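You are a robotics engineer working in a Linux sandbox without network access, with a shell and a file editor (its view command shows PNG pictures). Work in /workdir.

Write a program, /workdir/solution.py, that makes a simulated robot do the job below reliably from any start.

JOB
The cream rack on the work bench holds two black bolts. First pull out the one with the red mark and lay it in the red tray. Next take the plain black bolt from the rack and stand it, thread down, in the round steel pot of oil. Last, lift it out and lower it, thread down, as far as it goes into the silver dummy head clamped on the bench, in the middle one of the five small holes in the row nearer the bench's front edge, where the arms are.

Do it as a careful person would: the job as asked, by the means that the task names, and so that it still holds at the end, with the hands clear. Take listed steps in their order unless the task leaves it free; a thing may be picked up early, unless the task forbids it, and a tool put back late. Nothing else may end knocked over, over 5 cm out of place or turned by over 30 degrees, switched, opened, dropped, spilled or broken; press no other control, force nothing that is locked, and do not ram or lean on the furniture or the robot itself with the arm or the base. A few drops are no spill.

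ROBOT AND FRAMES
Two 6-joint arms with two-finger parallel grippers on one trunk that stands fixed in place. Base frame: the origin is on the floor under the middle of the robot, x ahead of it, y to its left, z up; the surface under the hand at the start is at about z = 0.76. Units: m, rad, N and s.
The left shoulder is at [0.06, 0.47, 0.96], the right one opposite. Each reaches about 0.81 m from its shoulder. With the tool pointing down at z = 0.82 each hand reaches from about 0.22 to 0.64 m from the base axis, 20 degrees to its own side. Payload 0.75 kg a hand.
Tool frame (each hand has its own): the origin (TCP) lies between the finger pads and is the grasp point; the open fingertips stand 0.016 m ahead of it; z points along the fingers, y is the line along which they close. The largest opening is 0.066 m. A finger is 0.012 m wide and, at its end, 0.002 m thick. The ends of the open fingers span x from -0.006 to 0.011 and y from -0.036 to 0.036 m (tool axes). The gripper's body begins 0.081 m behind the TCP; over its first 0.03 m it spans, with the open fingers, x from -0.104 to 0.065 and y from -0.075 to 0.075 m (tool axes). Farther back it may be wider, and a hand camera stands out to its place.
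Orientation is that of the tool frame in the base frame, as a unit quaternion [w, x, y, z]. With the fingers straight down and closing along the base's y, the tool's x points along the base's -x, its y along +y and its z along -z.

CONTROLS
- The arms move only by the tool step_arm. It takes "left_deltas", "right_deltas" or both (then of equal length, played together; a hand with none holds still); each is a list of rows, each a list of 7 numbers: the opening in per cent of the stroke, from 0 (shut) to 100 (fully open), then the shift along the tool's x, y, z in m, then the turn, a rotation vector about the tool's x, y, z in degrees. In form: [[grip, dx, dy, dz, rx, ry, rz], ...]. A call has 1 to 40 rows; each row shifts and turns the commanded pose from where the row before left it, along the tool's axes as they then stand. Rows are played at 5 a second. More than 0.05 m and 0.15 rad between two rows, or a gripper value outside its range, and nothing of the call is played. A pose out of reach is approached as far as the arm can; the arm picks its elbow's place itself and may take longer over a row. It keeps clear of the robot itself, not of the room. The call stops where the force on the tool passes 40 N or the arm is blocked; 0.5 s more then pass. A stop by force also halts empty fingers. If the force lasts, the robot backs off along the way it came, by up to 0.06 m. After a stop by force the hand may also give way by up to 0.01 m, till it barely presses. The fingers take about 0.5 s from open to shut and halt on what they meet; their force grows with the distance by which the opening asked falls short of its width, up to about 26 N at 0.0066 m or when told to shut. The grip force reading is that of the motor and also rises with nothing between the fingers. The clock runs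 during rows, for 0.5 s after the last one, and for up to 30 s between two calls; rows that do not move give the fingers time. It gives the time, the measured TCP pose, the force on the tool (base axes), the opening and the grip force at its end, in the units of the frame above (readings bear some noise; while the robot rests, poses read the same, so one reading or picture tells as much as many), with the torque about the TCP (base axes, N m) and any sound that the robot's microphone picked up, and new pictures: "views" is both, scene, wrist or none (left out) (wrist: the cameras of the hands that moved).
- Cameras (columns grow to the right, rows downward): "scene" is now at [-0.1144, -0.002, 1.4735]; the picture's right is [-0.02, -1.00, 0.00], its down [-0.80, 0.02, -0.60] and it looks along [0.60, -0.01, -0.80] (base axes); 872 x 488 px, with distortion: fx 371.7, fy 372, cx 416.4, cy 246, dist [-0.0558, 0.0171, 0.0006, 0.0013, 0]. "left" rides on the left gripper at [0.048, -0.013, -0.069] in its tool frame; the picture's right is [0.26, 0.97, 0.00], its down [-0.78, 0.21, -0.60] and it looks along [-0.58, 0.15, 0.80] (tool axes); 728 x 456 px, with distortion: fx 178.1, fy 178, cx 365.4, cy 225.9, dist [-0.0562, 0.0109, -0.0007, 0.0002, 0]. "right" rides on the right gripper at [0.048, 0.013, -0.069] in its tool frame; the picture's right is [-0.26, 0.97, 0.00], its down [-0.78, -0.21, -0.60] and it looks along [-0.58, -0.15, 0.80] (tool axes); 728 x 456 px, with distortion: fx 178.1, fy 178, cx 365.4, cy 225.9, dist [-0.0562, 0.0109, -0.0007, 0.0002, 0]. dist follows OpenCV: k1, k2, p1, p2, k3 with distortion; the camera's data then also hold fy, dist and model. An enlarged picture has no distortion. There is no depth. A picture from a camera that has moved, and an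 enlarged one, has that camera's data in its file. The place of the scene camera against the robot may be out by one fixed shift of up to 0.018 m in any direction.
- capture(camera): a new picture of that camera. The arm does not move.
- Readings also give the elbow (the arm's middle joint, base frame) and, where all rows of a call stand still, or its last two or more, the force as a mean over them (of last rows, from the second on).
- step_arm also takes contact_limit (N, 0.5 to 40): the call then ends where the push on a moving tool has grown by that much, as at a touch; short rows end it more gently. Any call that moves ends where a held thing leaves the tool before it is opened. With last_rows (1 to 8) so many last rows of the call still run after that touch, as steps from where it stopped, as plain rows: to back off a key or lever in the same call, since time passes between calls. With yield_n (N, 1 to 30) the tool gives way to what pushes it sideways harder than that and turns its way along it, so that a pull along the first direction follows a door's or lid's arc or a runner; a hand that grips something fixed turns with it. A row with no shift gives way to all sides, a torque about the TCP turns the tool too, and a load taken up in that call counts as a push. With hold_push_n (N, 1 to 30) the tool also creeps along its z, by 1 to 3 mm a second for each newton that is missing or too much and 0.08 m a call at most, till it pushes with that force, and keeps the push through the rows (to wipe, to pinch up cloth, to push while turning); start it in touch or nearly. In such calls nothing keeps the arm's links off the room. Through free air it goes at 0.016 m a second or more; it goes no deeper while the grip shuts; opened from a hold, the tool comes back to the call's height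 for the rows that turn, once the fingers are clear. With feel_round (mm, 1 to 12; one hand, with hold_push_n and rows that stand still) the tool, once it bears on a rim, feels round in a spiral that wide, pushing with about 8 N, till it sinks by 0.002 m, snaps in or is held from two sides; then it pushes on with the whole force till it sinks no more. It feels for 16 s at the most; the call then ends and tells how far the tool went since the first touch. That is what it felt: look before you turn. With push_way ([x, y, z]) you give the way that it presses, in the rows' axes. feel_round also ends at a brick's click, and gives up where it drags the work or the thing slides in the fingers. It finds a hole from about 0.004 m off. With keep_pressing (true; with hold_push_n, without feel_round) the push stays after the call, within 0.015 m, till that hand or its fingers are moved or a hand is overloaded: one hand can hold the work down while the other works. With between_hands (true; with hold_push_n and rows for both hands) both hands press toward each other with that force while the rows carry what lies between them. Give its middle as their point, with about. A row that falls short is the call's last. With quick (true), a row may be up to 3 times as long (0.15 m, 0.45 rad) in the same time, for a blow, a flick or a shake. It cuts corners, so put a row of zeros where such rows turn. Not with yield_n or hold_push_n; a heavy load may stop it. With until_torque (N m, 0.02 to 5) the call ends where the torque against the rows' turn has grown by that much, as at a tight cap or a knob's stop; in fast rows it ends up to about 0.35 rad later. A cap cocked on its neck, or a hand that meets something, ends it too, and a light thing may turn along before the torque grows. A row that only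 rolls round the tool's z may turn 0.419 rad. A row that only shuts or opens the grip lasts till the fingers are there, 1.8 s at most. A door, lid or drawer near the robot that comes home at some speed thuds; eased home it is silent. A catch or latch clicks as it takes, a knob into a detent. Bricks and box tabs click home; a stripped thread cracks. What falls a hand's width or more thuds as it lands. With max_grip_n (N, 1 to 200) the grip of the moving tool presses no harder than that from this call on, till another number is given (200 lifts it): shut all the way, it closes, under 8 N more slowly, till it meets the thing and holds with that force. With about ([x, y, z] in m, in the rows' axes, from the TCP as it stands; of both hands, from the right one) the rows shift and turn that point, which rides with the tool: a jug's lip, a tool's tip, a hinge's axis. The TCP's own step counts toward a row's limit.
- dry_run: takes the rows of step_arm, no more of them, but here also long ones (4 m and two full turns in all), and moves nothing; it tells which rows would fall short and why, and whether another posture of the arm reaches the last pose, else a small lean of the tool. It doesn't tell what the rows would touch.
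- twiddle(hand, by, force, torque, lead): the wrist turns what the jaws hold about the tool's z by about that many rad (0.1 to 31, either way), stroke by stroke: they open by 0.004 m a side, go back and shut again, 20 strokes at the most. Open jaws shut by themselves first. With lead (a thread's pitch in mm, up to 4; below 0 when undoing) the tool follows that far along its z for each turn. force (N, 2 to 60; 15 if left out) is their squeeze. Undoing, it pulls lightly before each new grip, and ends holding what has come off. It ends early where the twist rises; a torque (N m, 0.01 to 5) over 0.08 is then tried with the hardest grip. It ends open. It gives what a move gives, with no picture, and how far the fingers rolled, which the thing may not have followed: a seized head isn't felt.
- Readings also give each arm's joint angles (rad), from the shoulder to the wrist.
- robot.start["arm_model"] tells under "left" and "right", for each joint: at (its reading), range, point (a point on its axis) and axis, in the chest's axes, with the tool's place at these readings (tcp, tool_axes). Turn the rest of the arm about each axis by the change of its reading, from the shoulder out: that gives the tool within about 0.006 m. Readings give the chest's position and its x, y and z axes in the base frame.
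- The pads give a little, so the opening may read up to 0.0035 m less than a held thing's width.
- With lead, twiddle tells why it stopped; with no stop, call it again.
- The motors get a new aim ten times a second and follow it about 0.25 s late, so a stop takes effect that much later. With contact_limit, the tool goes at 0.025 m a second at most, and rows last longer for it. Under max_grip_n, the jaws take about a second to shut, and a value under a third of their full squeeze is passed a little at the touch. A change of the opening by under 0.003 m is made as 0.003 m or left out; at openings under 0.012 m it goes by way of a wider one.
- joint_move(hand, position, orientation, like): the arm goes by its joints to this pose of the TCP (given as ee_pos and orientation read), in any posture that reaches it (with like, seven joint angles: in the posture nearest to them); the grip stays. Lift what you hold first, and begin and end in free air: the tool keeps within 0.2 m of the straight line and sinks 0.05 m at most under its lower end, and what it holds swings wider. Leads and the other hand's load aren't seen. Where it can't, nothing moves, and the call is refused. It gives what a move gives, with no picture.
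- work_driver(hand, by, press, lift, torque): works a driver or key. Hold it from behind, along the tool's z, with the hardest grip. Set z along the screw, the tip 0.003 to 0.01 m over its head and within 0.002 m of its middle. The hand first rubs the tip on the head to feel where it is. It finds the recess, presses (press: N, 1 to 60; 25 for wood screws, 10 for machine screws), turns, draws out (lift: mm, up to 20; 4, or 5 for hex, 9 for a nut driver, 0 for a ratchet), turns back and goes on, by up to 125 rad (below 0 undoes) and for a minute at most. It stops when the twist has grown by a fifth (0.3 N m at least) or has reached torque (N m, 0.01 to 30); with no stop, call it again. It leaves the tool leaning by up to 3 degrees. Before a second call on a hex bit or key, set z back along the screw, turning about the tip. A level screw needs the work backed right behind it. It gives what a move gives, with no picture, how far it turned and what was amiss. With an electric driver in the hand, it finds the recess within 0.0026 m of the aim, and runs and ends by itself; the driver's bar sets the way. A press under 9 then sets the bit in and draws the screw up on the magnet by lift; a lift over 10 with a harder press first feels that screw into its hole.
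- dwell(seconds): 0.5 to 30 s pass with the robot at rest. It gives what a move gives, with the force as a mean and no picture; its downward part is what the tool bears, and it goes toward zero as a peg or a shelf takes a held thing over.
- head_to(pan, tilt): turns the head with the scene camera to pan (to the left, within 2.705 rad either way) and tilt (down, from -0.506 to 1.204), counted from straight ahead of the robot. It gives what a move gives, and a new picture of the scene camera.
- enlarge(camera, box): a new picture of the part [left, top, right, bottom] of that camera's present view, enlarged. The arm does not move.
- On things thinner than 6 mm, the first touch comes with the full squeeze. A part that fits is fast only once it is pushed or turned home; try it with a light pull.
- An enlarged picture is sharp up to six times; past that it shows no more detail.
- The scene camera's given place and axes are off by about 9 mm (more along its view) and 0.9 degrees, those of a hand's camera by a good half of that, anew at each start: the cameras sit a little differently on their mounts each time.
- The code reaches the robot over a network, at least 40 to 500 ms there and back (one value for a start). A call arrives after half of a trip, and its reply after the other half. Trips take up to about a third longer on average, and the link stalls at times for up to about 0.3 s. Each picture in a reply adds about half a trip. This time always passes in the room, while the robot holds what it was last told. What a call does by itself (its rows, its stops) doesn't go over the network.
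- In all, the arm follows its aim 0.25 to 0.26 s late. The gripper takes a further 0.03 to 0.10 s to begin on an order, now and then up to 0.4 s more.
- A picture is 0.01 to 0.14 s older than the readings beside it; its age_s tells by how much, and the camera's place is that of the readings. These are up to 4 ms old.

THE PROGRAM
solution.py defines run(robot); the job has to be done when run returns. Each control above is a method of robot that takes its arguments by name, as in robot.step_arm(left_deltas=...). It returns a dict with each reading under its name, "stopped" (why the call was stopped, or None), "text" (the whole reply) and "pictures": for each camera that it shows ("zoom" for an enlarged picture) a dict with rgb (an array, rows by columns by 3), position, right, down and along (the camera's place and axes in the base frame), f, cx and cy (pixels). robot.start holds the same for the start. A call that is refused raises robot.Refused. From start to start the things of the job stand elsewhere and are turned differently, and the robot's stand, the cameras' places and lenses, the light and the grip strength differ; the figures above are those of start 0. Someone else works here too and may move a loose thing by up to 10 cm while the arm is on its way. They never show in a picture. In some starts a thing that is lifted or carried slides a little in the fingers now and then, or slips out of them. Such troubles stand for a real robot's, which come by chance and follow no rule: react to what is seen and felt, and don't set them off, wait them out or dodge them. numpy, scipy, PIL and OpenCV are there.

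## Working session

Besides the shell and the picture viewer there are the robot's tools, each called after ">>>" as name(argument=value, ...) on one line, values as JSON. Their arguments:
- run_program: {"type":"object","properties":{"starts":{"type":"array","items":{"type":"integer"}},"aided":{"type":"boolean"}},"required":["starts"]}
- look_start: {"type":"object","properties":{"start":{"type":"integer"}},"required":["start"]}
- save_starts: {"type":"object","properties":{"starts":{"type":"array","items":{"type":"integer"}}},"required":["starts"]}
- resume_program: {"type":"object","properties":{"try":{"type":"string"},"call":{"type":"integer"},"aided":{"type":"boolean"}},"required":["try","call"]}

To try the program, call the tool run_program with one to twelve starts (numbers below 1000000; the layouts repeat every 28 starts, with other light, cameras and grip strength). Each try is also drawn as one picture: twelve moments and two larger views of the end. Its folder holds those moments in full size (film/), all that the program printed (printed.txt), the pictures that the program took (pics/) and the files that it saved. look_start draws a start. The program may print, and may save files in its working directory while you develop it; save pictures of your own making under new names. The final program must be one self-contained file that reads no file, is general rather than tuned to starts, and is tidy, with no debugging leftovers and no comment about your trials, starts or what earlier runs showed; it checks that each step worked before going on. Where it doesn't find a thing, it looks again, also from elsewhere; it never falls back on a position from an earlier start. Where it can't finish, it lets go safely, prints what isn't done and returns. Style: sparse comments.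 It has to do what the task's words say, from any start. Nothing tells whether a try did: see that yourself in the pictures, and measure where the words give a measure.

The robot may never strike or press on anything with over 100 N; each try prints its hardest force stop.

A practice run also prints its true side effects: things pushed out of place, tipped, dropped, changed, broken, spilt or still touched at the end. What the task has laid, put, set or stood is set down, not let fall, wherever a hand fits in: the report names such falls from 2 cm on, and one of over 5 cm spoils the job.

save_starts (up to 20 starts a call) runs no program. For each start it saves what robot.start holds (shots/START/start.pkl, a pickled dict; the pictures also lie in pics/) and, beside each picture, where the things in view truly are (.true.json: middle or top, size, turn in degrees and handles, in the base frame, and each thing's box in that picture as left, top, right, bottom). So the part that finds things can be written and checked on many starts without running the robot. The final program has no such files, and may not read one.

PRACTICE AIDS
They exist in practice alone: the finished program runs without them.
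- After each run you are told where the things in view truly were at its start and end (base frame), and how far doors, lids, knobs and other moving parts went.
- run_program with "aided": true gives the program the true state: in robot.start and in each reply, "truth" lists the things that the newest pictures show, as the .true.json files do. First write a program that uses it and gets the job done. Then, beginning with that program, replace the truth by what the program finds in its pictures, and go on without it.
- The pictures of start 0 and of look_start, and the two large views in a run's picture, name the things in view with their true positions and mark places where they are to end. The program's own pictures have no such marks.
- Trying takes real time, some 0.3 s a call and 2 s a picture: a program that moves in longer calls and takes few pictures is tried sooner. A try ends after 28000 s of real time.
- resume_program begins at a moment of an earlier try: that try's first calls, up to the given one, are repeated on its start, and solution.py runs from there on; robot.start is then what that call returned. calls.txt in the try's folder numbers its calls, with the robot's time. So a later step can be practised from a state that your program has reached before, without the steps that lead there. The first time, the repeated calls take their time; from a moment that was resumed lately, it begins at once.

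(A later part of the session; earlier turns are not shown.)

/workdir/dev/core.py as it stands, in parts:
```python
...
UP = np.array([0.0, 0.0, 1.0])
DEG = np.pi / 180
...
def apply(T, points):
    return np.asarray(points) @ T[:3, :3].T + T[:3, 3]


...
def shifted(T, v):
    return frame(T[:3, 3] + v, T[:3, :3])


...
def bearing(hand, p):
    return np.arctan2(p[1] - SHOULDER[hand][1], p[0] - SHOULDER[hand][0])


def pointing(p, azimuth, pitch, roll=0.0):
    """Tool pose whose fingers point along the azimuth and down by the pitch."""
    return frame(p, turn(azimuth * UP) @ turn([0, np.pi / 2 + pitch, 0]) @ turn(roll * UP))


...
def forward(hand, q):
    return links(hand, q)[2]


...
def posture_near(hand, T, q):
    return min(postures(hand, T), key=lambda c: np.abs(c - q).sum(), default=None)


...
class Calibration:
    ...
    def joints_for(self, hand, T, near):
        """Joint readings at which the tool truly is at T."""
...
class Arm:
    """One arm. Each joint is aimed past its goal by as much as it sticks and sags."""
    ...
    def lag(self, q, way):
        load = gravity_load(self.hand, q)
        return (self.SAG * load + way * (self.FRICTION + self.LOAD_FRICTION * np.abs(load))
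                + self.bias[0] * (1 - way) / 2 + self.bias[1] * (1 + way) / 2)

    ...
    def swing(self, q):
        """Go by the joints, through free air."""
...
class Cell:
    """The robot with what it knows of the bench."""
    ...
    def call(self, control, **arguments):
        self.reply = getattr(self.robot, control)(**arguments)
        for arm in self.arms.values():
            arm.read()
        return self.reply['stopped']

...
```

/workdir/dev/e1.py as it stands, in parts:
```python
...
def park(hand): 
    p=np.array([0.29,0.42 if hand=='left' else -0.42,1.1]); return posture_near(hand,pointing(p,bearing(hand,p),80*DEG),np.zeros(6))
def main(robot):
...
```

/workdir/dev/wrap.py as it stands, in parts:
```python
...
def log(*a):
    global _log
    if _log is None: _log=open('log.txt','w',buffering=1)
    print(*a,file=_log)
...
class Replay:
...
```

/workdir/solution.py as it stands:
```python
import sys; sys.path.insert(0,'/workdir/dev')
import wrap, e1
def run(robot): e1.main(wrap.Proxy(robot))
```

```bash
cd /workdir; cat > tmp/r1.py <<'EOF'
import sys; sys.path.insert(0,'dev')
import wrap,core,e1
from core import *
wrap.log=e1.log=lambda *a:None
op=Arm.play; os_=Arm.settle; cnt=[0]
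def settle(s,T,*a,**k):
    s.goal=s.cell.cal.joints_for(s.hand,T,s.q); cnt[0]+=1
    if cnt[0] in (1,3,7,9): print('start      ',((s.aim-s.goal)/DEG).round(2),((s.q-s.goal)/DEG).round(2))
    return os_(s,T,*a,**k)
def play(s,aims,**k):
    r=op(s,aims,**k)
    if cnt[0] in (1,3,7,9): print('%6.1f aim'%s.cell.reply['t'],((s.aim-s.goal)/DEG).round(2),'q',((s.q-s.goal)/DEG).round(2))
    return r
Arm.play=play; Arm.settle=settle
import os; os.chdir('tmp')
e1.main(wrap.Replay('006_start6'))
EOF
python3 tmp/r1.py
```

```text
start       [-0.53 -1.69 -1.45  0.58 -0.21 -0.76] [-0.7   1.   -1.71  0.83  0.37 -1.26]
  35.4 aim [ 0.22 -2.62  0.01 -0.49 -0.36  0.35] q [-0.03  0.08 -0.4   0.13  0.35 -0.18]
  36.4 aim [ 0.25 -2.7   0.42 -0.62 -0.72  0.53] q [ 0.09  0.01 -0.11 -0.09  0.15  0.11]
  37.4 aim [-0.22 -1.46  0.52  0.31 -0.87 -0.35] q [-0.07 -0.03  0.67  0.44 -0.55 -0.46]
  38.4 aim [ 0.16 -0.22 -1.41 -0.53  0.14  0.42] q [-0.04 -0.03 -0.19 -0.25 -0.25  0.23]
  39.4 aim [ 0.2  -0.19  0.02 -0.13  0.39  0.11] q [-0.02  0.02 -0.1  -0.22  0.45  0.26]
  40.5 aim [ 0.22 -2.71  0.12  0.09 -0.37 -0.15] q [ 0.08 -0.41  0.52  0.13 -0.24 -0.07]
  41.5 aim [-0.15 -0.21 -1.22 -0.28 -0.06  0.05] q [ 0.01 -0.16  0.22 -0.25 -0.26  0.23]
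  42.5 aim [-0.01 -0.05 -1.44 -0.04  0.19 -0.09] q [-0.01  0.03 -0.05 -0.25 -0.22  0.22]
start       [-0.12 -0.13 -0.95  0.13 -0.11  0.27] [ 0.08  0.36 -0.34 -0.03 -0.02  0.08]
  57.8 aim [-0.09 -3.08 -0.07  0.34 -0.04 -0.15] q [ 0.02  0.05 -0.36  0.08  0.11  0.03]
  58.8 aim [-0.11 -3.13  0.29  0.21 -0.06 -0.15] q [-0.01 -0.25  0.31  0.06 -0.12  0.01]
  59.8 aim [ 0.15 -0.35 -0.76  0.15 -0.01 -0.15] q [ 0.12 -0.1   0.27  0.08 -0.12 -0.21]
  60.9 aim [-0.09 -0.25 -1.03  0.07  0.11  0.02] q [ 0.04 -0.07  0.18  0.06 -0.1  -0.01]
  62.0 aim [-0.13 -0.18 -1.21  0.    0.21 -0.14] q [ 0.03  0.25 -0.56 -0.04  0.27  0.01]
  63.0 aim [-0.16 -2.89 -0.01  0.46  0.06 -0.14] q [ 0.02  0.2  -0.25  0.29  0.22  0.01]
  64.0 aim [-0.18 -3.08  0.24  0.05 -0.16 -0.14] q [ 0.04  0.18 -0.28  0.06  0.6   0.  ]
  65.0 aim [-0.22 -3.26  0.51 -0.01 -0.66 -0.14] q [-0.   -0.18 -0.03  0.07  0.2  -0.2 ]
start       [-0.   -1.56  0.26 -0.37  0.07  0.16] [ 0.12 -0.99  0.81 -0.04  0.21  0.08]
 131.1 aim [-0.22 -0.28 -1.4  -0.07 -0.36  0.  ] q [-0.1  -0.15 -0.15 -0.08 -0.29  0.07]
 132.2 aim [ 0.22 -0.13  0.01  0.33  0.14  0.  ] q [ 0.11  0.02  0.51  0.07 -0.27  0.38]
 133.2 aim [-0.12 -2.87 -1.25 -0.47  0.42 -0.35] q [-0.06 -0.29 -0.3  -0.18  0.43 -0.19]
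 134.2 aim [ 0.11 -0.15 -0.49  0.26 -0.07  0.35] q [-0.03 -0.01 -0.2   0.22  0.06  0.21]
 135.2 aim [ 0.14 -1.36 -0.29 -0.29 -0.13 -0.16] q [ 0.05 -0.   -0.19  0.04  0.06 -0.02]
 136.3 aim [-0.06 -1.36 -0.1  -0.14 -0.19  0.  ] q [ 0.06  0.   -0.21  0.04  0.15 -0.03]
 137.3 aim [-0.13 -1.36  0.11 -0.14 -0.34  0.  ] q [-0.01  0.01  0.12  0.04 -0.02 -0.04]
 138.3 aim [-0.01 -1.36 -0.95 -0.14 -0.17  0.  ] q [-0.05 -0.01 -0.3   0.03 -0.2   0.09]
start       [-0.28  0.81 -3.49 -0.19  1.62 -0.42] [-0.24  1.19 -2.68  0.1   1.48 -0.36]
 154.1 aim [ 0.04 -2.61  0.03 -0.24  0.17 -0.15] q [ 0.    0.6  -0.86 -0.17  0.93 -0.18]
 155.2 aim [-0.05 -3.11  0.53  0.14 -0.33  0.04] q [ 0.09 -0.3   0.29  0.11  0.15  0.04]
 156.2 aim [-0.15 -0.4  -0.84 -0.07 -0.48 -0.05] q [ 0.07  0.09 -0.17  0.01 -0.46 -0.04]
 157.2 aim [-0.22 -2.82  0.24 -0.02 -0.39 -0.05] q [-0.05  0.12 -0.17 -0.06  0.01  0.06]
 158.2 aim [ 0.04 -2.94  0.41  0.03 -0.21 -0.05] q [-0.05 -0.22  0.31  0.   -0.07  0.06]
 159.3 aim [ 0.09 -0.48 -0.67 -0.02 -0.4  -0.05] q [-0.04  0.16 -0.45  0.   -0.07  0.06]
 160.3 aim [ 0.13 -2.73  0.1  -0.02 -0.33 -0.05] q [ 0.07  0.17 -0.66  0.02  0.18  0.06]
 161.3 aim [-0.17 -2.89  0.6  -0.02 -0.02 -0.05] q [ 0.01  0.11  0.14 -0.03  0.28 -0.05]
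```

```bash
cd /workdir; cat > dev/e2.py <<'EOF'
from core import *
from wrap import *
from e1 import park
def main(robot):
    c=Cell(robot); h='left'; a=c.arms[h]
    c.arms['right'].swing(park('right'))
    p=np.array([0.58,0.1,1.0]); T=pointing(p,bearing(h,p),45*DEG); g=posture_near(h,T,np.zeros(6))
    a.swing(g); a.play([g+a.lag(g,np.zeros(6))])
    mid=a.aim.copy()
    for j,n,st in ((0,10,0.04),(2,16,0.08),(3,10,0.08),(4,12,0.06),(5,10,0.08)):
        q0=a.q.copy(); out=[]; oth=0
        for s in [1]*n+[-1]*int(n*1.3):
            aim=a.aim.copy(); aim[j]+=s*st*DEG; a.play([aim],rest=0); out.append((a.q-q0)[j]/DEG)
        log('joint',j,'step',st,np.round(out,2).tolist(),'others',((a.q-q0)/DEG).round(2))
        a.play([mid])
    tip=np.array([0.08,0,0.08])
    for step in (0.002,0.005,0.012):
        ups=[posture_near(h,shifted(T,UP*z),g) for z in np.arange(0.024,-0.0001,-step)]
        way=np.sign(g-ups[0])*(abs(g-ups[0])>0.001)
        for i in range(4):
            a.play([ups[0]+a.lag(g,-way)])
            a.play([q+a.lag(g,way) for q in ups])
            e1=(apply(forward(h,a.q),tip)-apply(T,tip))*1000; e=((a.q-g)/DEG).round(2)
            c.call('dwell',seconds=2)
            log('approach',step,e,e1.round(1),'later',((apply(forward(h,a.q),tip)-apply(T,tip))*1000).round(1))
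EOF
sed -i 's/e1/e2/g' solution.py
```

```text
(no output)
```

>>> run_program(starts=[6])

```text
start 6: the program ran to its end; ended at 193 s after 176 calls; force stops 0; side effects: none; picture: runs/007_start6/film.png
truly, at the start (base frame, m): red-marked reject bolt middle [0.55, -0.212, 0.837], turned 48.0 degrees; reject tray top [0.369, 0.305, 0.764], turned 176.0 degrees; head bolt middle [0.5, -0.168, 0.837], turned -90.0 degrees; steel oil pot middle [0.418, 0.036, 0.79], turned -20.0 degrees; red parts tray middle [0.369, 0.305, 0.78], turned 176.0 degrees; green run-out button middle [0.515, -0.363, 0.836], slid to -0.0 (shut 0.0, open 0.004); dummy head on the bench middle [0.63, 0.133, 0.843], turned -90.0 degrees
truly, at the end (base frame, m): red-marked reject bolt middle [0.55, -0.212, 0.837], turned 48.0 degrees; reject tray top [0.369, 0.305, 0.764], turned 176.0 degrees; head bolt middle [0.5, -0.168, 0.837], turned -90.0 degrees; steel oil pot middle [0.418, 0.036, 0.79], turned -20.0 degrees; dummy head on the bench middle [0.63, 0.133, 0.843], turned -90.0 degrees; green run-out button middle [0.515, -0.363, 0.836], slid to -0.0 (shut 0.0, open 0.004); bolt rack middle [0.6, -0.19, 0.79], turned -90.0 degrees; black run-in button middle [0.515, -0.303, 0.836], slid to -0.0 (shut 0.0, open 0.004); red parts tray middle [0.369, 0.305, 0.78], turned 176.0 degrees; right seat foot middle [0.52, 0.491, 0.89], slid to -0.0 (shut 0.0, open 0.003); paint brush middle [0.885, 0.26, 0.768], turned -86.0 degrees; silver nut middle [0.906, -0.063, 0.768], turned -33.0 degrees; blue parts tray middle [0.89, -0.1, 0.78], turned -88.0 degrees; silver nut middle [0.906, -0.101, 0.768], turned -14.0 degrees
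truly, parts that move: green run-out button slides from 0 (shut) to 4 (open) mm: -0 at the start, -0 to -0 on the way, -0 at the end; black run-in button slides from 0 (shut) to 4 (open) mm: -0 at the start, -0 to -0 on the way, -0 at the end; probe tool zero button slides from 0 (shut) to 4 (open) mm: -0 at the start, -0 to -0 on the way, -0 at the end; right seat foot slides from 0 (shut) to 3 (open) mm: -0 at the start, -0 to -0 on the way, -0 at the end
```

```bash
cd /workdir; cat runs/007_start6/log.txt
```

```text
joint 0 step 0.04 [-0.01, -0.01, -0.01, -0.01, -0.01, 0.01, 0.11, 0.14, 0.15, 0.16, 0.16, 0.15, 0.16, 0.12, 0.11, 0.1, -0.03, -0.08, -0.09, -0.09, -0.09, -0.1, -0.1] others [-0.1  -0.23  0.49  0.42  0.04 -0.28]
joint 2 step 0.08 [0.0, 0.0, 0.0, 0.01, 0.03, 0.28, 0.31, 0.47, 0.49, 0.55, 0.7, 0.69, 0.66, 0.66, 0.85, 1.11, 1.13, 1.12, 1.12, 1.09, 0.9, 0.88, 0.74, 0.75, 0.74, 0.69, 0.67, 0.4, 0.34, 0.35, 0.28, 0.27, -0.12, -0.21, -0.23, -0.31] others [ 0.07 -0.17 -0.31 -0.69  0.24  0.3 ]
joint 3 step 0.08 [-0.0, 0.34, 0.34, 0.34, 0.34, 0.34, 0.73, 0.74, 0.76, 0.76, 0.76, 0.76, 0.85, 0.85, 0.58, 0.58, 0.58, 0.35, 0.35, 0.35, 0.28, 0.28, 0.05] others [-0.01 -0.06  0.17  0.05 -0.05 -0.01]
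joint 4 step 0.06 [0.0, 0.01, 0.47, 0.45, 0.44, 0.44, 0.48, 0.45, 0.39, 0.59, 0.59, 0.59, 0.59, 0.59, 0.59, 0.68, 0.7, 0.45, 0.47, 0.48, 0.45, 0.45, 0.48, 0.46, 0.46, 0.46, 0.46] others [ 0.03 -0.06 -0.01 -0.    0.46  0.01]
joint 5 step 0.08 [0.0, 0.0, -0.02, -0.02, -0.02, 0.57, 0.57, 0.57, 0.57, 0.57, 0.57, 0.79, 0.79, 0.79, 0.79, 0.15, 0.15, 0.04, -0.02, -0.01, -0.01, 0.06, 0.04] others [-0.03 -0.01 -0.09 -0.08 -0.11  0.04]
approach 0.002 [ 0.1   0.23 -0.37 -0.21  0.25  0.38] [ 0.9  0.4 -0.4] later [-0.2  1.3 -3. ]
approach 0.002 [ 0.13  0.2  -0.07 -0.41  0.04  0.51] [ 0.2  0.4 -1.9] later [ 0.1  0.6 -3.1]
approach 0.002 [ 0.11  0.28 -0.28 -0.32  0.12  0.49] [ 0.9  0.2 -1.2] later [ 0.6  0.3 -2.7]
approach 0.002 [ 0.11  0.32 -0.49 -0.4   0.36  0.39] [ 0.6 -0.2 -0.7] later [-0.   0.1 -1.9]
approach 0.005 [ 0.06  0.18 -1.02 -0.29  0.94  0.39] [ 0.8 -0.5  3.5] later [ 0.5 -0.4  2.3]
approach 0.005 [ 0.08 -0.07 -0.6  -0.31  0.66  0.4 ] [0.4 0.  3.7] later [0.  0.4 2.6]
approach 0.005 [ 0.08  0.07 -0.79 -0.16  0.82  0.29] [0.7 0.3 3.2] later [0.2 0.4 2. ]
approach 0.005 [ 0.08  0.05 -0.71 -0.42  0.75  0.49] [ 0.2 -0.3  3.1] later [-0.1 -0.1  2.2]
approach 0.012 [ 0.09  0.28 -0.53 -0.4   0.33  0.5 ] [ 0.8 -0.5  0.1] later [ 0.2 -0.2 -1.6]
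approach 0.012 [ 0.07  0.17  0.04 -0.16 -0.42  0.4 ] [ 1.6 -0.2 -1.1] later [ 1.1 -0.1 -2.4]
approach 0.012 [ 0.05 -0.14  0.32 -0.19 -0.26  0.38] [-0.1  0.5 -0.3] later [-0.3  0.8 -1.5]
approach 0.012 [ 0.06  0.14 -0.27 -0.17  0.26  0.3 ] [ 0.4  0.3 -0.1] later [-0.1  0.6 -1.1]
```

```bash
cd /workdir; ls; wc -l src/*.py dev/*.py; cat src/a_kin.py
```

```text
dev
pics
runs
shots
solution.py
src
start0
tmp
  222 src/a_kin.py
  268 src/b_cal.py
  110 src/c_arm.py
   92 src/d_cell.py
   82 dev/base.py
  692 dev/core.py
   31 dev/e1.py
   25 dev/e2.py
  101 dev/pnp.py
   38 dev/wrap.py
 1661 total
"""Put the red-marked bolt in the tray, oil the plain bolt and set it in the dummy head.

The arms and cameras are calibrated on the hole patterns of the head and the rack.
All places are in the frame that this gives: the base frame with the bench at BENCH.
"""
import itertools

import cv2
import numpy as np
from scipy.ndimage import map_coordinates
from scipy.optimize import least_squares
from scipy.spatial.transform import Rotation

UP = np.array([0.0, 0.0, 1.0])
DEG = np.pi / 180

# Sizes of the things, in m.
BENCH = 0.76
HEAD_TOP, RACK_TOP = BENCH + 0.114, BENCH + 0.06
RACK_FLOOR = BENCH + 0.006
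BOLT_LENGTH, SHANK_LENGTH, SHANK_RADIUS, FLANGE_RADIUS = 0.142, 0.129, 0.005, 0.0095
POT_RIM, POT_FLOOR, POT_RADIUS = BENCH + 0.06, BENCH + 0.005, 0.039
TRAY_RIM, TRAY_FLOOR, TRAY_HALF = BENCH + 0.04, BENCH + 0.004, np.array([0.085, 0.055])
# Holes as x, y, z and radius, from the middle of the top face.
HOLES = {
    'head': np.array([(0, 0.096 * k, 0, 0.0265) for k in (-1.5, -0.5, 0.5, 1.5)]
                     + [(x, 0.096 * k, -0.001, 0.0057) for x in (-0.0477, 0.0477) for k in range(-2, 3)]),
    'rack': np.array([(0.05 * k, y, 0, 0.0063) for k in range(-2, 3) for y in (-0.022, 0.022)]),
}

# The robot. Joint angles are kept with the right arm's signs and without the fixed third joint.
HANDS = ('right', 'left')
OTHER = {'right': 'left', 'left': 'right'}
SHOULDER = {'right': np.array([0.06, -0.47, 0.96]), 'left': np.array([0.06, 0.47, 0.96])}
SIGN = {'right': np.ones(6), 'left': np.array([-1, 1, 1, -1, 1, -1.0])}
ELBOW_OFFSET, UPPER_ARM, FOREARM, HAND_LENGTH = 0.05955, 0.3, 0.3, 0.1998
LOWEST = np.array([-2.2, -1.7, 0.45, -2.9, -1.72, -2.9])
HIGHEST = np.array([2.2, 1.15, 3.0, 2.9, 2.1, 2.9])
STROKE = 0.066


class Trouble(Exception):
    """A step did not work."""


# ---------------------------------------------------------------- geometry

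def unit(v):
    v = np.asarray(v, float)
    return v / np.linalg.norm(v, axis=-1, keepdims=True)


def turn(vector):
    return cv2.Rodrigues(np.array(vector, float))[0]


def rotvec(R):
    return Rotation.from_matrix(R).as_rotvec()


def frame(p=(0, 0, 0), R=None):
    T = np.eye(4)
    T[:3, 3] = p
    if R is not None:
        T[:3, :3] = R
    return T


def inverse(T):
    return frame(-T[:3, :3].T @ T[:3, 3], T[:3, :3].T)


def apply(T, points):
    return np.asarray(points) @ T[:3, :3].T + T[:3, 3]


def nudge(six):
    return frame(six[:3], turn(six[3:]))


def gap(A, B):
    """Shift and turn from pose A to pose B, in A's axes."""
    D = inverse(A) @ B
    return np.r_[D[:3, 3], rotvec(D[:3, :3])]


def shifted(T, v):
    return frame(T[:3, 3] + v, T[:3, :3])


def between(A, B, part):
    return A @ nudge(gap(A, B) * part)


def flat(azimuth):
    azimuth = np.asarray(azimuth, float)
    return np.stack([np.cos(azimuth), np.sin(azimuth), 0 * azimuth], -1)


def bearing(hand, p):
    return np.arctan2(p[1] - SHOULDER[hand][1], p[0] - SHOULDER[hand][0])


def pointing(p, azimuth, pitch, roll=0.0):
    """Tool pose whose fingers point along the azimuth and down by the pitch."""
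    return frame(p, turn(azimuth * UP) @ turn([0, np.pi / 2 + pitch, 0]) @ turn(roll * UP))


def slopes(function, x, step=1e-5):
    y = function(x)
    return np.column_stack([(function(x + step * e) - y) / step for e in np.eye(len(x))])


# ---------------------------------------------------------------- kinematics

def links(hand, q, extra=(0, 0, 0)):
    """Frames of the upper arm (at the shoulder), the forearm (at the elbow) and the tool."""
    upper = frame(SHOULDER[hand], turn([0, 0, q[0]]) @ turn([0, q[1], 0]))
    fore = upper @ frame([ELBOW_OFFSET, 0, UPPER_ARM + extra[0]], turn([0, q[2], 0]))
    wrist = turn([0, 0, q[3]]) @ turn([0, q[4], 0]) @ turn([0, 0, q[5]])
    tool = fore @ frame((FOREARM + extra[1]) * UP + (HAND_LENGTH + extra[2]) * wrist[:, 2], wrist)
    return upper, fore, tool


def forward(hand, q):
    return links(hand, q)[2]


def gravity_load(hand, q):
    """Rough torque of the arm's own weight about each joint."""
    upper, fore, tool = links(hand, q)
    wrist = apply(fore, FOREARM * UP)
    masses = [(1, 0.8, apply(upper, 0.2 * UP)), (2, 0.8, apply(fore, 0.19 * UP)), (5, 0.75, apply(tool, -0.11 * UP))]
    axes = [UP, upper[:3, 1], upper[:3, 1], fore[:3, 2], fore[:3, :3] @ [-np.sin(q[3]), np.cos(q[3]), 0], tool[:3, 2]]
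    pivots = [upper[:3, 3], upper[:3, 3], fore[:3, 3], wrist, wrist, wrist]
    load = np.zeros(6)
    for j, (axis, pivot) in enumerate(zip(axes, pivots)):
        lever = sum(mass * (centre - pivot) for last, mass, centre in masses if last >= j)
        load[j] = 9.81 * (axis[1] * lever[0] - axis[0] * lever[1])
    return load


def postures(hand, T):
    """The elbow-up joint angles, within the joints' ranges, that put the tool at T."""
    w = T[:3, 3] - HAND_LENGTH * T[:3, 2] - SHOULDER[hand]
    span, upper = np.linalg.norm(w), np.hypot(ELBOW_OFFSET, UPPER_ARM)
    if not 0.05 < span < upper + FOREARM:
        return []
    bend = np.arctan2(ELBOW_OFFSET, UPPER_ARM)
    shoulder = np.arccos(w[2] / span) - np.arccos((upper ** 2 + span ** 2 - FOREARM ** 2) / (2 * upper * span)) - bend
    elbow = np.arccos((span ** 2 - upper ** 2 - FOREARM ** 2) / (2 * upper * FOREARM)) + bend
    waist = np.arctan2(w[1], w[0])
    R = (turn([0, 0, waist]) @ turn([0, shoulder + elbow, 0])).T @ T[:3, :3]
    found = []
    for s in (1, -1):
        q = np.array([waist, shoulder, elbow, np.arctan2(s * R[1, 2], s * R[0, 2]),
                      s * np.arccos(np.clip(R[2, 2], -1, 1)), np.arctan2(s * R[2, 1], -s * R[2, 0])])
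        if (q > LOWEST).all() and (q < HIGHEST).all():
            found.append(q)
    return found


def posture_near(hand, T, q):
    return min(postures(hand, T), key=lambda c: np.abs(c - q).sum(), default=None)


# ---------------------------------------------------------------- clearance

def box(T, low, high):
    low, high = np.array(low, float), np.array(high, float)
    return T @ frame((low + high) / 2), (high - low) / 2


def hand_parts(hand, width):
    """Corners of the boxes round the gripper, in the tool frame."""
    side = 0.013 if hand == 'right' else -0.013
    parts = [((-0.032, -0.075, -0.102), (0.022, 0.075, -0.072)),
             ((-0.115, -0.023, -0.155), (-0.03, 0.023, -0.1)),
             ((0.022, side - 0.015, -0.09), (0.065, side + 0.015, -0.057)),
             ((-0.033, -0.033, -0.2), (0.033, 0.033, -0.102))]
    for near, far, back, front, thick in ((0.016, 0.004, -0.006, 0.011, 0.006), (0.004, -0.012, -0.009, 0.013, 0.011),
                                          (-0.012, -0.034, -0.014, 0.016, 0.022), (-0.034, -0.072, -0.02, 0.02, 0.04)):
        parts += [((back, width / 2, far), (front, width / 2 + thick, near)),
                  ((back, -width / 2 - thick, far), (front, -width / 2, near))]
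    return parts


def lattice(low, high, spacing):
    counts = np.ceil((np.array(high) - low) / spacing).astype(int) + 1
    return np.array(list(itertools.product(*map(np.linspace, low, high, counts))))


ARM_PARTS = (((-0.03, -0.035, 0.06), (0.09, 0.035, 0.33)), ((-0.035, -0.04, -0.03), (0.035, 0.04, 0.32)))
ARM_POINTS = [lattice(*part, 0.045) for part in ARM_PARTS]
HAND_POINTS = {}


def arm_boxes(hand, frames, width):
    return ([box(T, *part) for T, part in zip(frames, ARM_PARTS)]
            + [box(frames[2], *part) for part in hand_parts(hand, width)])


def arm_points(hand, frames, width):
    key = hand, round(width, 3)
    if key not in HAND_POINTS:
        HAND_POINTS[key] = np.vstack([lattice(*part, 0.024) for part in hand_parts(*key)])
    return np.vstack([apply(frames[2], HAND_POINTS[key]), apply(frames[1], ARM_POINTS[1])])


def clearance(points, boxes):
    """Least distance of the points from the boxes; below zero inside."""
    least = 1.0
    middle = points.mean(0)
    radius = np.linalg.norm(points - middle, axis=1).max()
    for T, half in boxes:
        if np.linalg.norm(np.maximum(np.abs((middle - T[:3, 3]) @ T[:3, :3]) - half, 0)) > radius + min(least, 0.05):
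            continue
        d = np.abs((points - T[:3, 3]) @ T[:3, :3]) - half
        least = min(least, (np.linalg.norm(np.maximum(d, 0), axis=1) + np.minimum(d.max(1), 0)).min())
    return least
```

```bash
cd /workdir; cat src/b_cal.py
```

```text
# ---------------------------------------------------------------- pictures

class View:
    """A picture with its camera's pose: x to the right, y down, z along the view."""

    def __init__(self, camera, picture):
        self.camera = camera
        self.rgb = np.asarray(picture['rgb'])
        self.grey = self.rgb.mean(2).astype(np.float32)
        self.f = np.array([picture['f'], picture.get('fy', picture['f'])], float)
        self.centre = np.array([picture['cx'], picture['cy']], float)
        self.dist = np.array(picture.get('dist', np.zeros(5)), float)
        U, _, V = np.linalg.svd(np.column_stack([picture['right'], picture['down'], picture['along']]))
        self.reading = frame(picture['position'], U @ V)
        self.pose = self.reading

    @property
    def eye(self):
        return self.pose[:3, 3]

    def project(self, points, pose=None):
        pose = self.pose if pose is None else pose
        d = (np.asarray(points) - pose[:3, 3]) @ pose[:3, :3]
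        depth = np.maximum(d[..., 2], 0.3 * np.hypot(d[..., 0], d[..., 1]) + 1e-6)
        x, y = d[..., 0] / depth, d[..., 1] / depth
        k1, k2, p1, p2, k3 = self.dist
        r2 = x * x + y * y
        k = 1 + r2 * (k1 + r2 * (k2 + r2 * k3))
        return np.stack([x * k + 2 * p1 * x * y + p2 * (r2 + 2 * x * x),
                         y * k + 2 * p2 * x * y + p1 * (r2 + 2 * y * y)], -1) * self.f + self.centre

    def rays(self, pixels):
        K = np.array([[self.f[0], 0, self.centre[0]], [0, self.f[1], self.centre[1]], [0, 0, 1]])
        xy = cv2.undistortPointsIter(np.array(pixels, float).reshape(-1, 1, 2), K, self.dist, None, None,
                                     (cv2.TERM_CRITERIA_COUNT, 30, 0)).reshape(-1, 2)
        return unit(np.c_[xy, np.ones(len(xy))]) @ self.pose[:3, :3].T

    def on_level(self, pixels, z):
        rays = self.rays(pixels)
        return self.eye + rays * (z - self.eye[2]) / np.minimum(rays[:, 2:], -0.02)

    def scale(self, points):
        """Pixels per metre at the points."""
        return self.f[0] / np.maximum((np.asarray(points) - self.eye) @ self.pose[:3, 2], 0.02)

    def shows(self, points, border=0):
        uv = self.project(points)
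        return ((uv >= border) & (uv <= np.array(self.grey.shape[::-1]) - 1 - border)).all(-1)


def sample(image, pixels):
    return map_coordinates(image, [pixels[..., 1], pixels[..., 0]], order=1, cval=np.nan)


def blurred(image, sigma):
    return cv2.GaussianBlur(image, (0, 0), max(sigma, 0.5))


def brightening_edges(grey, pixels, normals, reach):
    """Along each normal, the offset of the sharpest step from dark to bright, and its height."""
    offsets = np.arange(-reach - 1.5, reach + 1.51, 0.5)
    profile = np.nan_to_num(sample(grey, pixels[:, None] + offsets[:, None] * normals[:, None]), nan=-1e4)
    rise = profile[:, 4:] - profile[:, :-4]
    offsets = offsets[2:-2]
    peak = rise.argmax(1)
    height = rise.max(1)
    weight = np.clip(rise - 0.6 * height[:, None], 1e-9, None) * (np.abs(offsets - offsets[peak, None]) < 2.1)
    sound = (profile.min(1) >= 0) & (peak > 0) & (peak < len(offsets) - 1)
    return weight @ offsets / weight.sum(1), np.where(sound, height, 0)


def dark_spots(view):
    """Dark ellipses on a bright ground, as column, row and long diameter."""
    grey = blurred(view.grey, 0.6)
    ring = np.linspace(0, 2 * np.pi, 16, endpoint=False)
    spots = []
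    for level in (45, 65, 90, 120, 150):
        for outline in cv2.findContours((grey < level).astype(np.uint8), cv2.RETR_LIST, cv2.CHAIN_APPROX_NONE)[0]:
            area = -cv2.contourArea(outline, True)
            if len(outline) < 5 or area <= 0:
                continue
            middle, (short, long), angle = cv2.fitEllipse(outline)
            if not 2 < long < 400 or short < 0.15 * long:
                continue
            if abs(area / (np.pi * short * long / 4) - 1) > (0.1 if area > 40 else 0.35):
                continue
            around = np.c_[(0.6 * short + 2.5) * np.cos(ring), (0.6 * long + 2.5) * np.sin(ring)]
            outside = sample(grey, middle + around @ turn(angle * DEG * UP)[:2, :2].T)
            inside = sample(grey, np.array([middle]))[0]
            if np.percentile(outside, 20) > max(1.5 * inside, 70):
                spots.append((abs(level - (inside + np.median(outside)) / 2), *middle, long + 1, short + 1))
    kept = []
    for _, u, v, long, short in sorted(spots):
        if all(np.hypot(u - k[0], v - k[1]) > 0.4 * short + 1.5 for k in kept):
            kept.append((u, v, long))
    return np.array(kept).reshape(-1, 3)


def find_pattern(views, name, height):
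    """Middle and turn of the head's or the rack's hole pattern, wherever it lies on the bench."""
    holes = HOLES[name]
    seen, radii = [], []
    for view in views:
        spots = dark_spots(view)
        if len(spots):
            points = view.on_level(spots[:, :2], height)
            seen.append(points[:, 0] + 1j * points[:, 1])
            radii.append(spots[:, 2] / view.scale(points) / 2)
    if not seen:
        return None
    seen, radii = np.concatenate(seen), np.concatenate(radii)
    model = holes[:, 0] + 1j * holes[:, 1]
    alike = np.abs(np.log(radii / holes[:, 3:])) < 0.4
    best, found = 0.55 * len(holes), None
    for a, b in itertools.combinations(range(len(holes)), 2):
        for i, j in itertools.product(np.flatnonzero(alike[a]), np.flatnonzero(alike[b])):
            spin = (seen[j] - seen[i]) / (model[b] - model[a])
            if abs(abs(spin) - 1) > 0.07:
                continue
            middle = seen[i] - spin * model[a]
            misses = np.where(alike, np.abs((middle + spin * model)[:, None] - seen), 1).min(1)
            score = np.exp(-(misses / 0.006) ** 2).sum()
            if score > best:
                best, found = score, (middle.real, middle.imag, np.angle(spin ** 2) / 2)
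    return found


def match_spots(view, holes, doubt):
    """Pairs of hole and dark spot, for a camera whose direction is in doubt by that angle."""
    spots = dark_spots(view)
    if len(spots) < 3:
        return [], []
    seen, wanted = view.rays(spots[:, :2]), unit(holes[:, :3] - view.eye)
    ratio = spots[:, 2] / (2 * holes[:, 3] * view.scale(holes[:, :3]))[:, None]
    possible = (wanted @ seen.T > np.cos(doubt)) & (ratio > 0.55) & (ratio < 2.2)
    weight = np.where(holes[:, 3] > 0.01, 2, 1)
    best, pairs = 4.5, ([], [])
    for (a, i), (b, j) in itertools.combinations(zip(*np.nonzero(possible)), 2):
        apart = np.linalg.norm(wanted[a] - wanted[b])
        if apart < 0.1 or abs(np.linalg.norm(seen[i] - seen[j]) - apart) > 0.1 * apart:
            continue
        spin = Rotation.align_vectors(wanted[[a, b]], seen[[i, j]])[0]
        misses = np.where(possible, np.linalg.norm(wanted[:, None] - spin.apply(seen), axis=2), 1)
        score = weight @ np.exp(-(misses.min(1) / 0.015) ** 2)
        if score > best and spin.magnitude() < doubt:
            hit = np.flatnonzero(misses.min(1) < 0.02)
            best, pairs = score, (hit, spots[misses.argmin(1)[hit], :2])
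    return pairs


# ---------------------------------------------------------------- calibration

class Calibration:
    """A Kalman filter over the places of the head and the rack and the flaws of arms and cameras."""

    # Shift and tilt of the base, joint offsets, sag under load, link lengths, camera mount.
    ARM_SPREAD = np.r_[[0.003] * 3, [0.25 * DEG] * 2, np.array([0.7, 0.7, 1, 2, 2, 2]) * DEG,
                       np.array([0.05, 0.2, 0.3]) * DEG, [0.001] * 3, [0.004] * 3, [0.5 * DEG] * 3]
    PART = {'head': slice(0, 4), 'rack': slice(4, 8), 'scene': slice(8, 17),
            'right': slice(17, 40), 'left': slice(40, 63)}
    JITTER = np.r_[[0.0003] * 3, [0.05 * DEG] * 3]

    def __init__(self):
        spread = np.r_[0.03, 0.03, 0.0003, 3 * DEG, 0.03, 0.03, 0.0003, 3 * DEG,
                       [0.007] * 3, [0.8 * DEG] * 3, [0.01] * 3, self.ARM_SPREAD, self.ARM_SPREAD]
        self.x = np.zeros(len(spread))
        self.cov = np.diag(spread ** 2)

    def place(self, name, x=None):
        four = (self.x if x is None else x)[self.PART[name]]
        return frame(four[:3], turn(four[3] * UP))

    def holes(self, x=None):
        return np.vstack([np.c_[apply(self.place(name, x), holes[:, :3]), holes[:, 3]] for name, holes in HOLES.items()])

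    def joint_errors(self, hand, q, flaws):
        errors = flaws[5:11].copy()
        errors[[1, 2, 4]] += flaws[11:14] * gravity_load(hand, q)[[1, 2, 4]]
        return errors

    def links(self, hand, q, x=None):
        """True frames of the arm whose joints read q."""
        flaws = (self.x if x is None else x)[self.PART[hand]]
        base = frame(SHOULDER[hand] + flaws[:3], turn([*flaws[3:5], 0])) @ frame(-SHOULDER[hand])
        return [base @ T for T in links(hand, q + self.joint_errors(hand, q, flaws), flaws[14:17])]

    def joints_for(self, hand, T, near):
        """Joint readings at which the tool truly is at T."""
        aim, q = T, near
        for _ in range(3):
            errors = self.joint_errors(hand, q, self.x[self.PART[hand]])
            q = posture_near(hand, aim, q + errors)
            if q is None:
                raise Trouble('a pose is out of reach')
            q = q - errors
            aim = T @ inverse(self.links(hand, q)[2]) @ aim
        return q

    def camera(self, camera, reading, q, x=None):
        flaws = (self.x if x is None else x)[self.PART[camera]]
        if camera == 'scene':
            return shifted(reading @ nudge(flaws[:6]), flaws[6:])
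        return self.links(camera, q, x)[2] @ inverse(forward(camera, q)) @ reading @ nudge(flaws[17:])

    def learn(self, view, q):
        """Fit the view's pose to the holes that it shows. Tells whether it showed enough of them."""
        before = self.camera(view.camera, view.reading, q)
        mean = np.r_[self.x[:8], np.zeros(6)]
        G = slopes(lambda x: np.r_[x[:8], gap(before, self.camera(view.camera, view.reading, q, x))], self.x)
        cov = G @ self.cov @ G.T + np.diag(np.r_[np.zeros(8), self.JITTER ** 2])
        root = np.linalg.cholesky(cov)

        def fit(misses, start):
            def residuals(w):
                z = mean + root @ w
                e = misses(self.holes(z), before @ nudge(z[8:]))
                return np.r_[np.sign(e) * np.sqrt(2 * np.log1p(e * e / 2)), w]
            result = least_squares(residuals, start, x_scale='jac', max_nfev=30)
            view.pose = before @ nudge((mean + root @ result.x)[8:])
            return result

        view.pose = before
        holes = self.holes()
        shown = np.flatnonzero(view.shows(holes[:, :3]))
        if len(shown) < 3:
            return False
        spread = slopes(lambda z: unit(apply(inverse(before @ nudge(z[8:])), self.holes(z)[shown, :3])).ravel(), mean)
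        doubt = 3 * np.linalg.norm((spread @ root).reshape(len(shown), -1), axis=1).max()
        w = np.zeros(14)
        if doubt * view.f[0] > 4:
            hit, pixels = match_spots(view, holes[shown], min(doubt + 0.02, 0.2))
            if len(hit) < 3:
                return False
            for noise in (0.03 * view.f[0], 0.006 * view.f[0]):
                w = fit(lambda h, T: (view.project(h[shown[hit], :3], T) - pixels).ravel() / noise, w).x
        for reach in (2.5, 1.5):
            owner, spoke, pixels, normals, noise = hole_edges(view, self.holes(mean + root @ w), reach)
            if len(owner) < 30 or len(set(owner)) < 3:
                view.pose = before
                return False
            result = fit(lambda h, T: ((view.project(h[owner, :3] + spoke, T) - pixels) * normals).sum(1) / noise, w)
            w = result.x
        if np.median(np.abs(result.fun[:-14])) > 0.7 or np.abs(w).max() > 7:
            view.pose = before
            return False
        gain = self.cov @ G.T @ np.linalg.inv(root).T
        self.x = self.x + gain @ w
        self.cov = self.cov - gain @ (np.eye(14) - np.linalg.inv(result.jac.T @ result.jac)) @ gain.T
        return True


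def hole_edges(view, holes, reach):
    """Measured points on the holes' rims, each with its hole and its offset from that hole's middle."""
    holes_shown = np.flatnonzero(view.shows(holes[:, :3], -40))
    counts = np.where(holes[holes_shown, 3] > 0.01, 32, 12)
    owner = np.repeat(holes_shown, counts)
    angle = np.concatenate([np.linspace(0, 2 * np.pi, n, endpoint=False) for n in counts])
    spoke = holes[owner, 3:] * flat(angle)
    pixels = view.project(holes[owner, :3] + spoke)
    along = view.project(holes[owner, :3] + holes[owner, 3:] * flat(angle + 0.01)) - pixels
    normals = unit(np.c_[-along[:, 1], along[:, 0]] + 1e-12)
    scale = view.scale(holes[owner, :3])
    offset, height = brightening_edges(view.grey, pixels, normals, reach * max(1, 0.0006 * np.median(scale)))
    good = height > 25
    pixels = pixels + offset[:, None] * normals
    return owner[good], spoke[good], pixels[good], normals[good], np.hypot(0.4, 0.00025 * scale[good])
```

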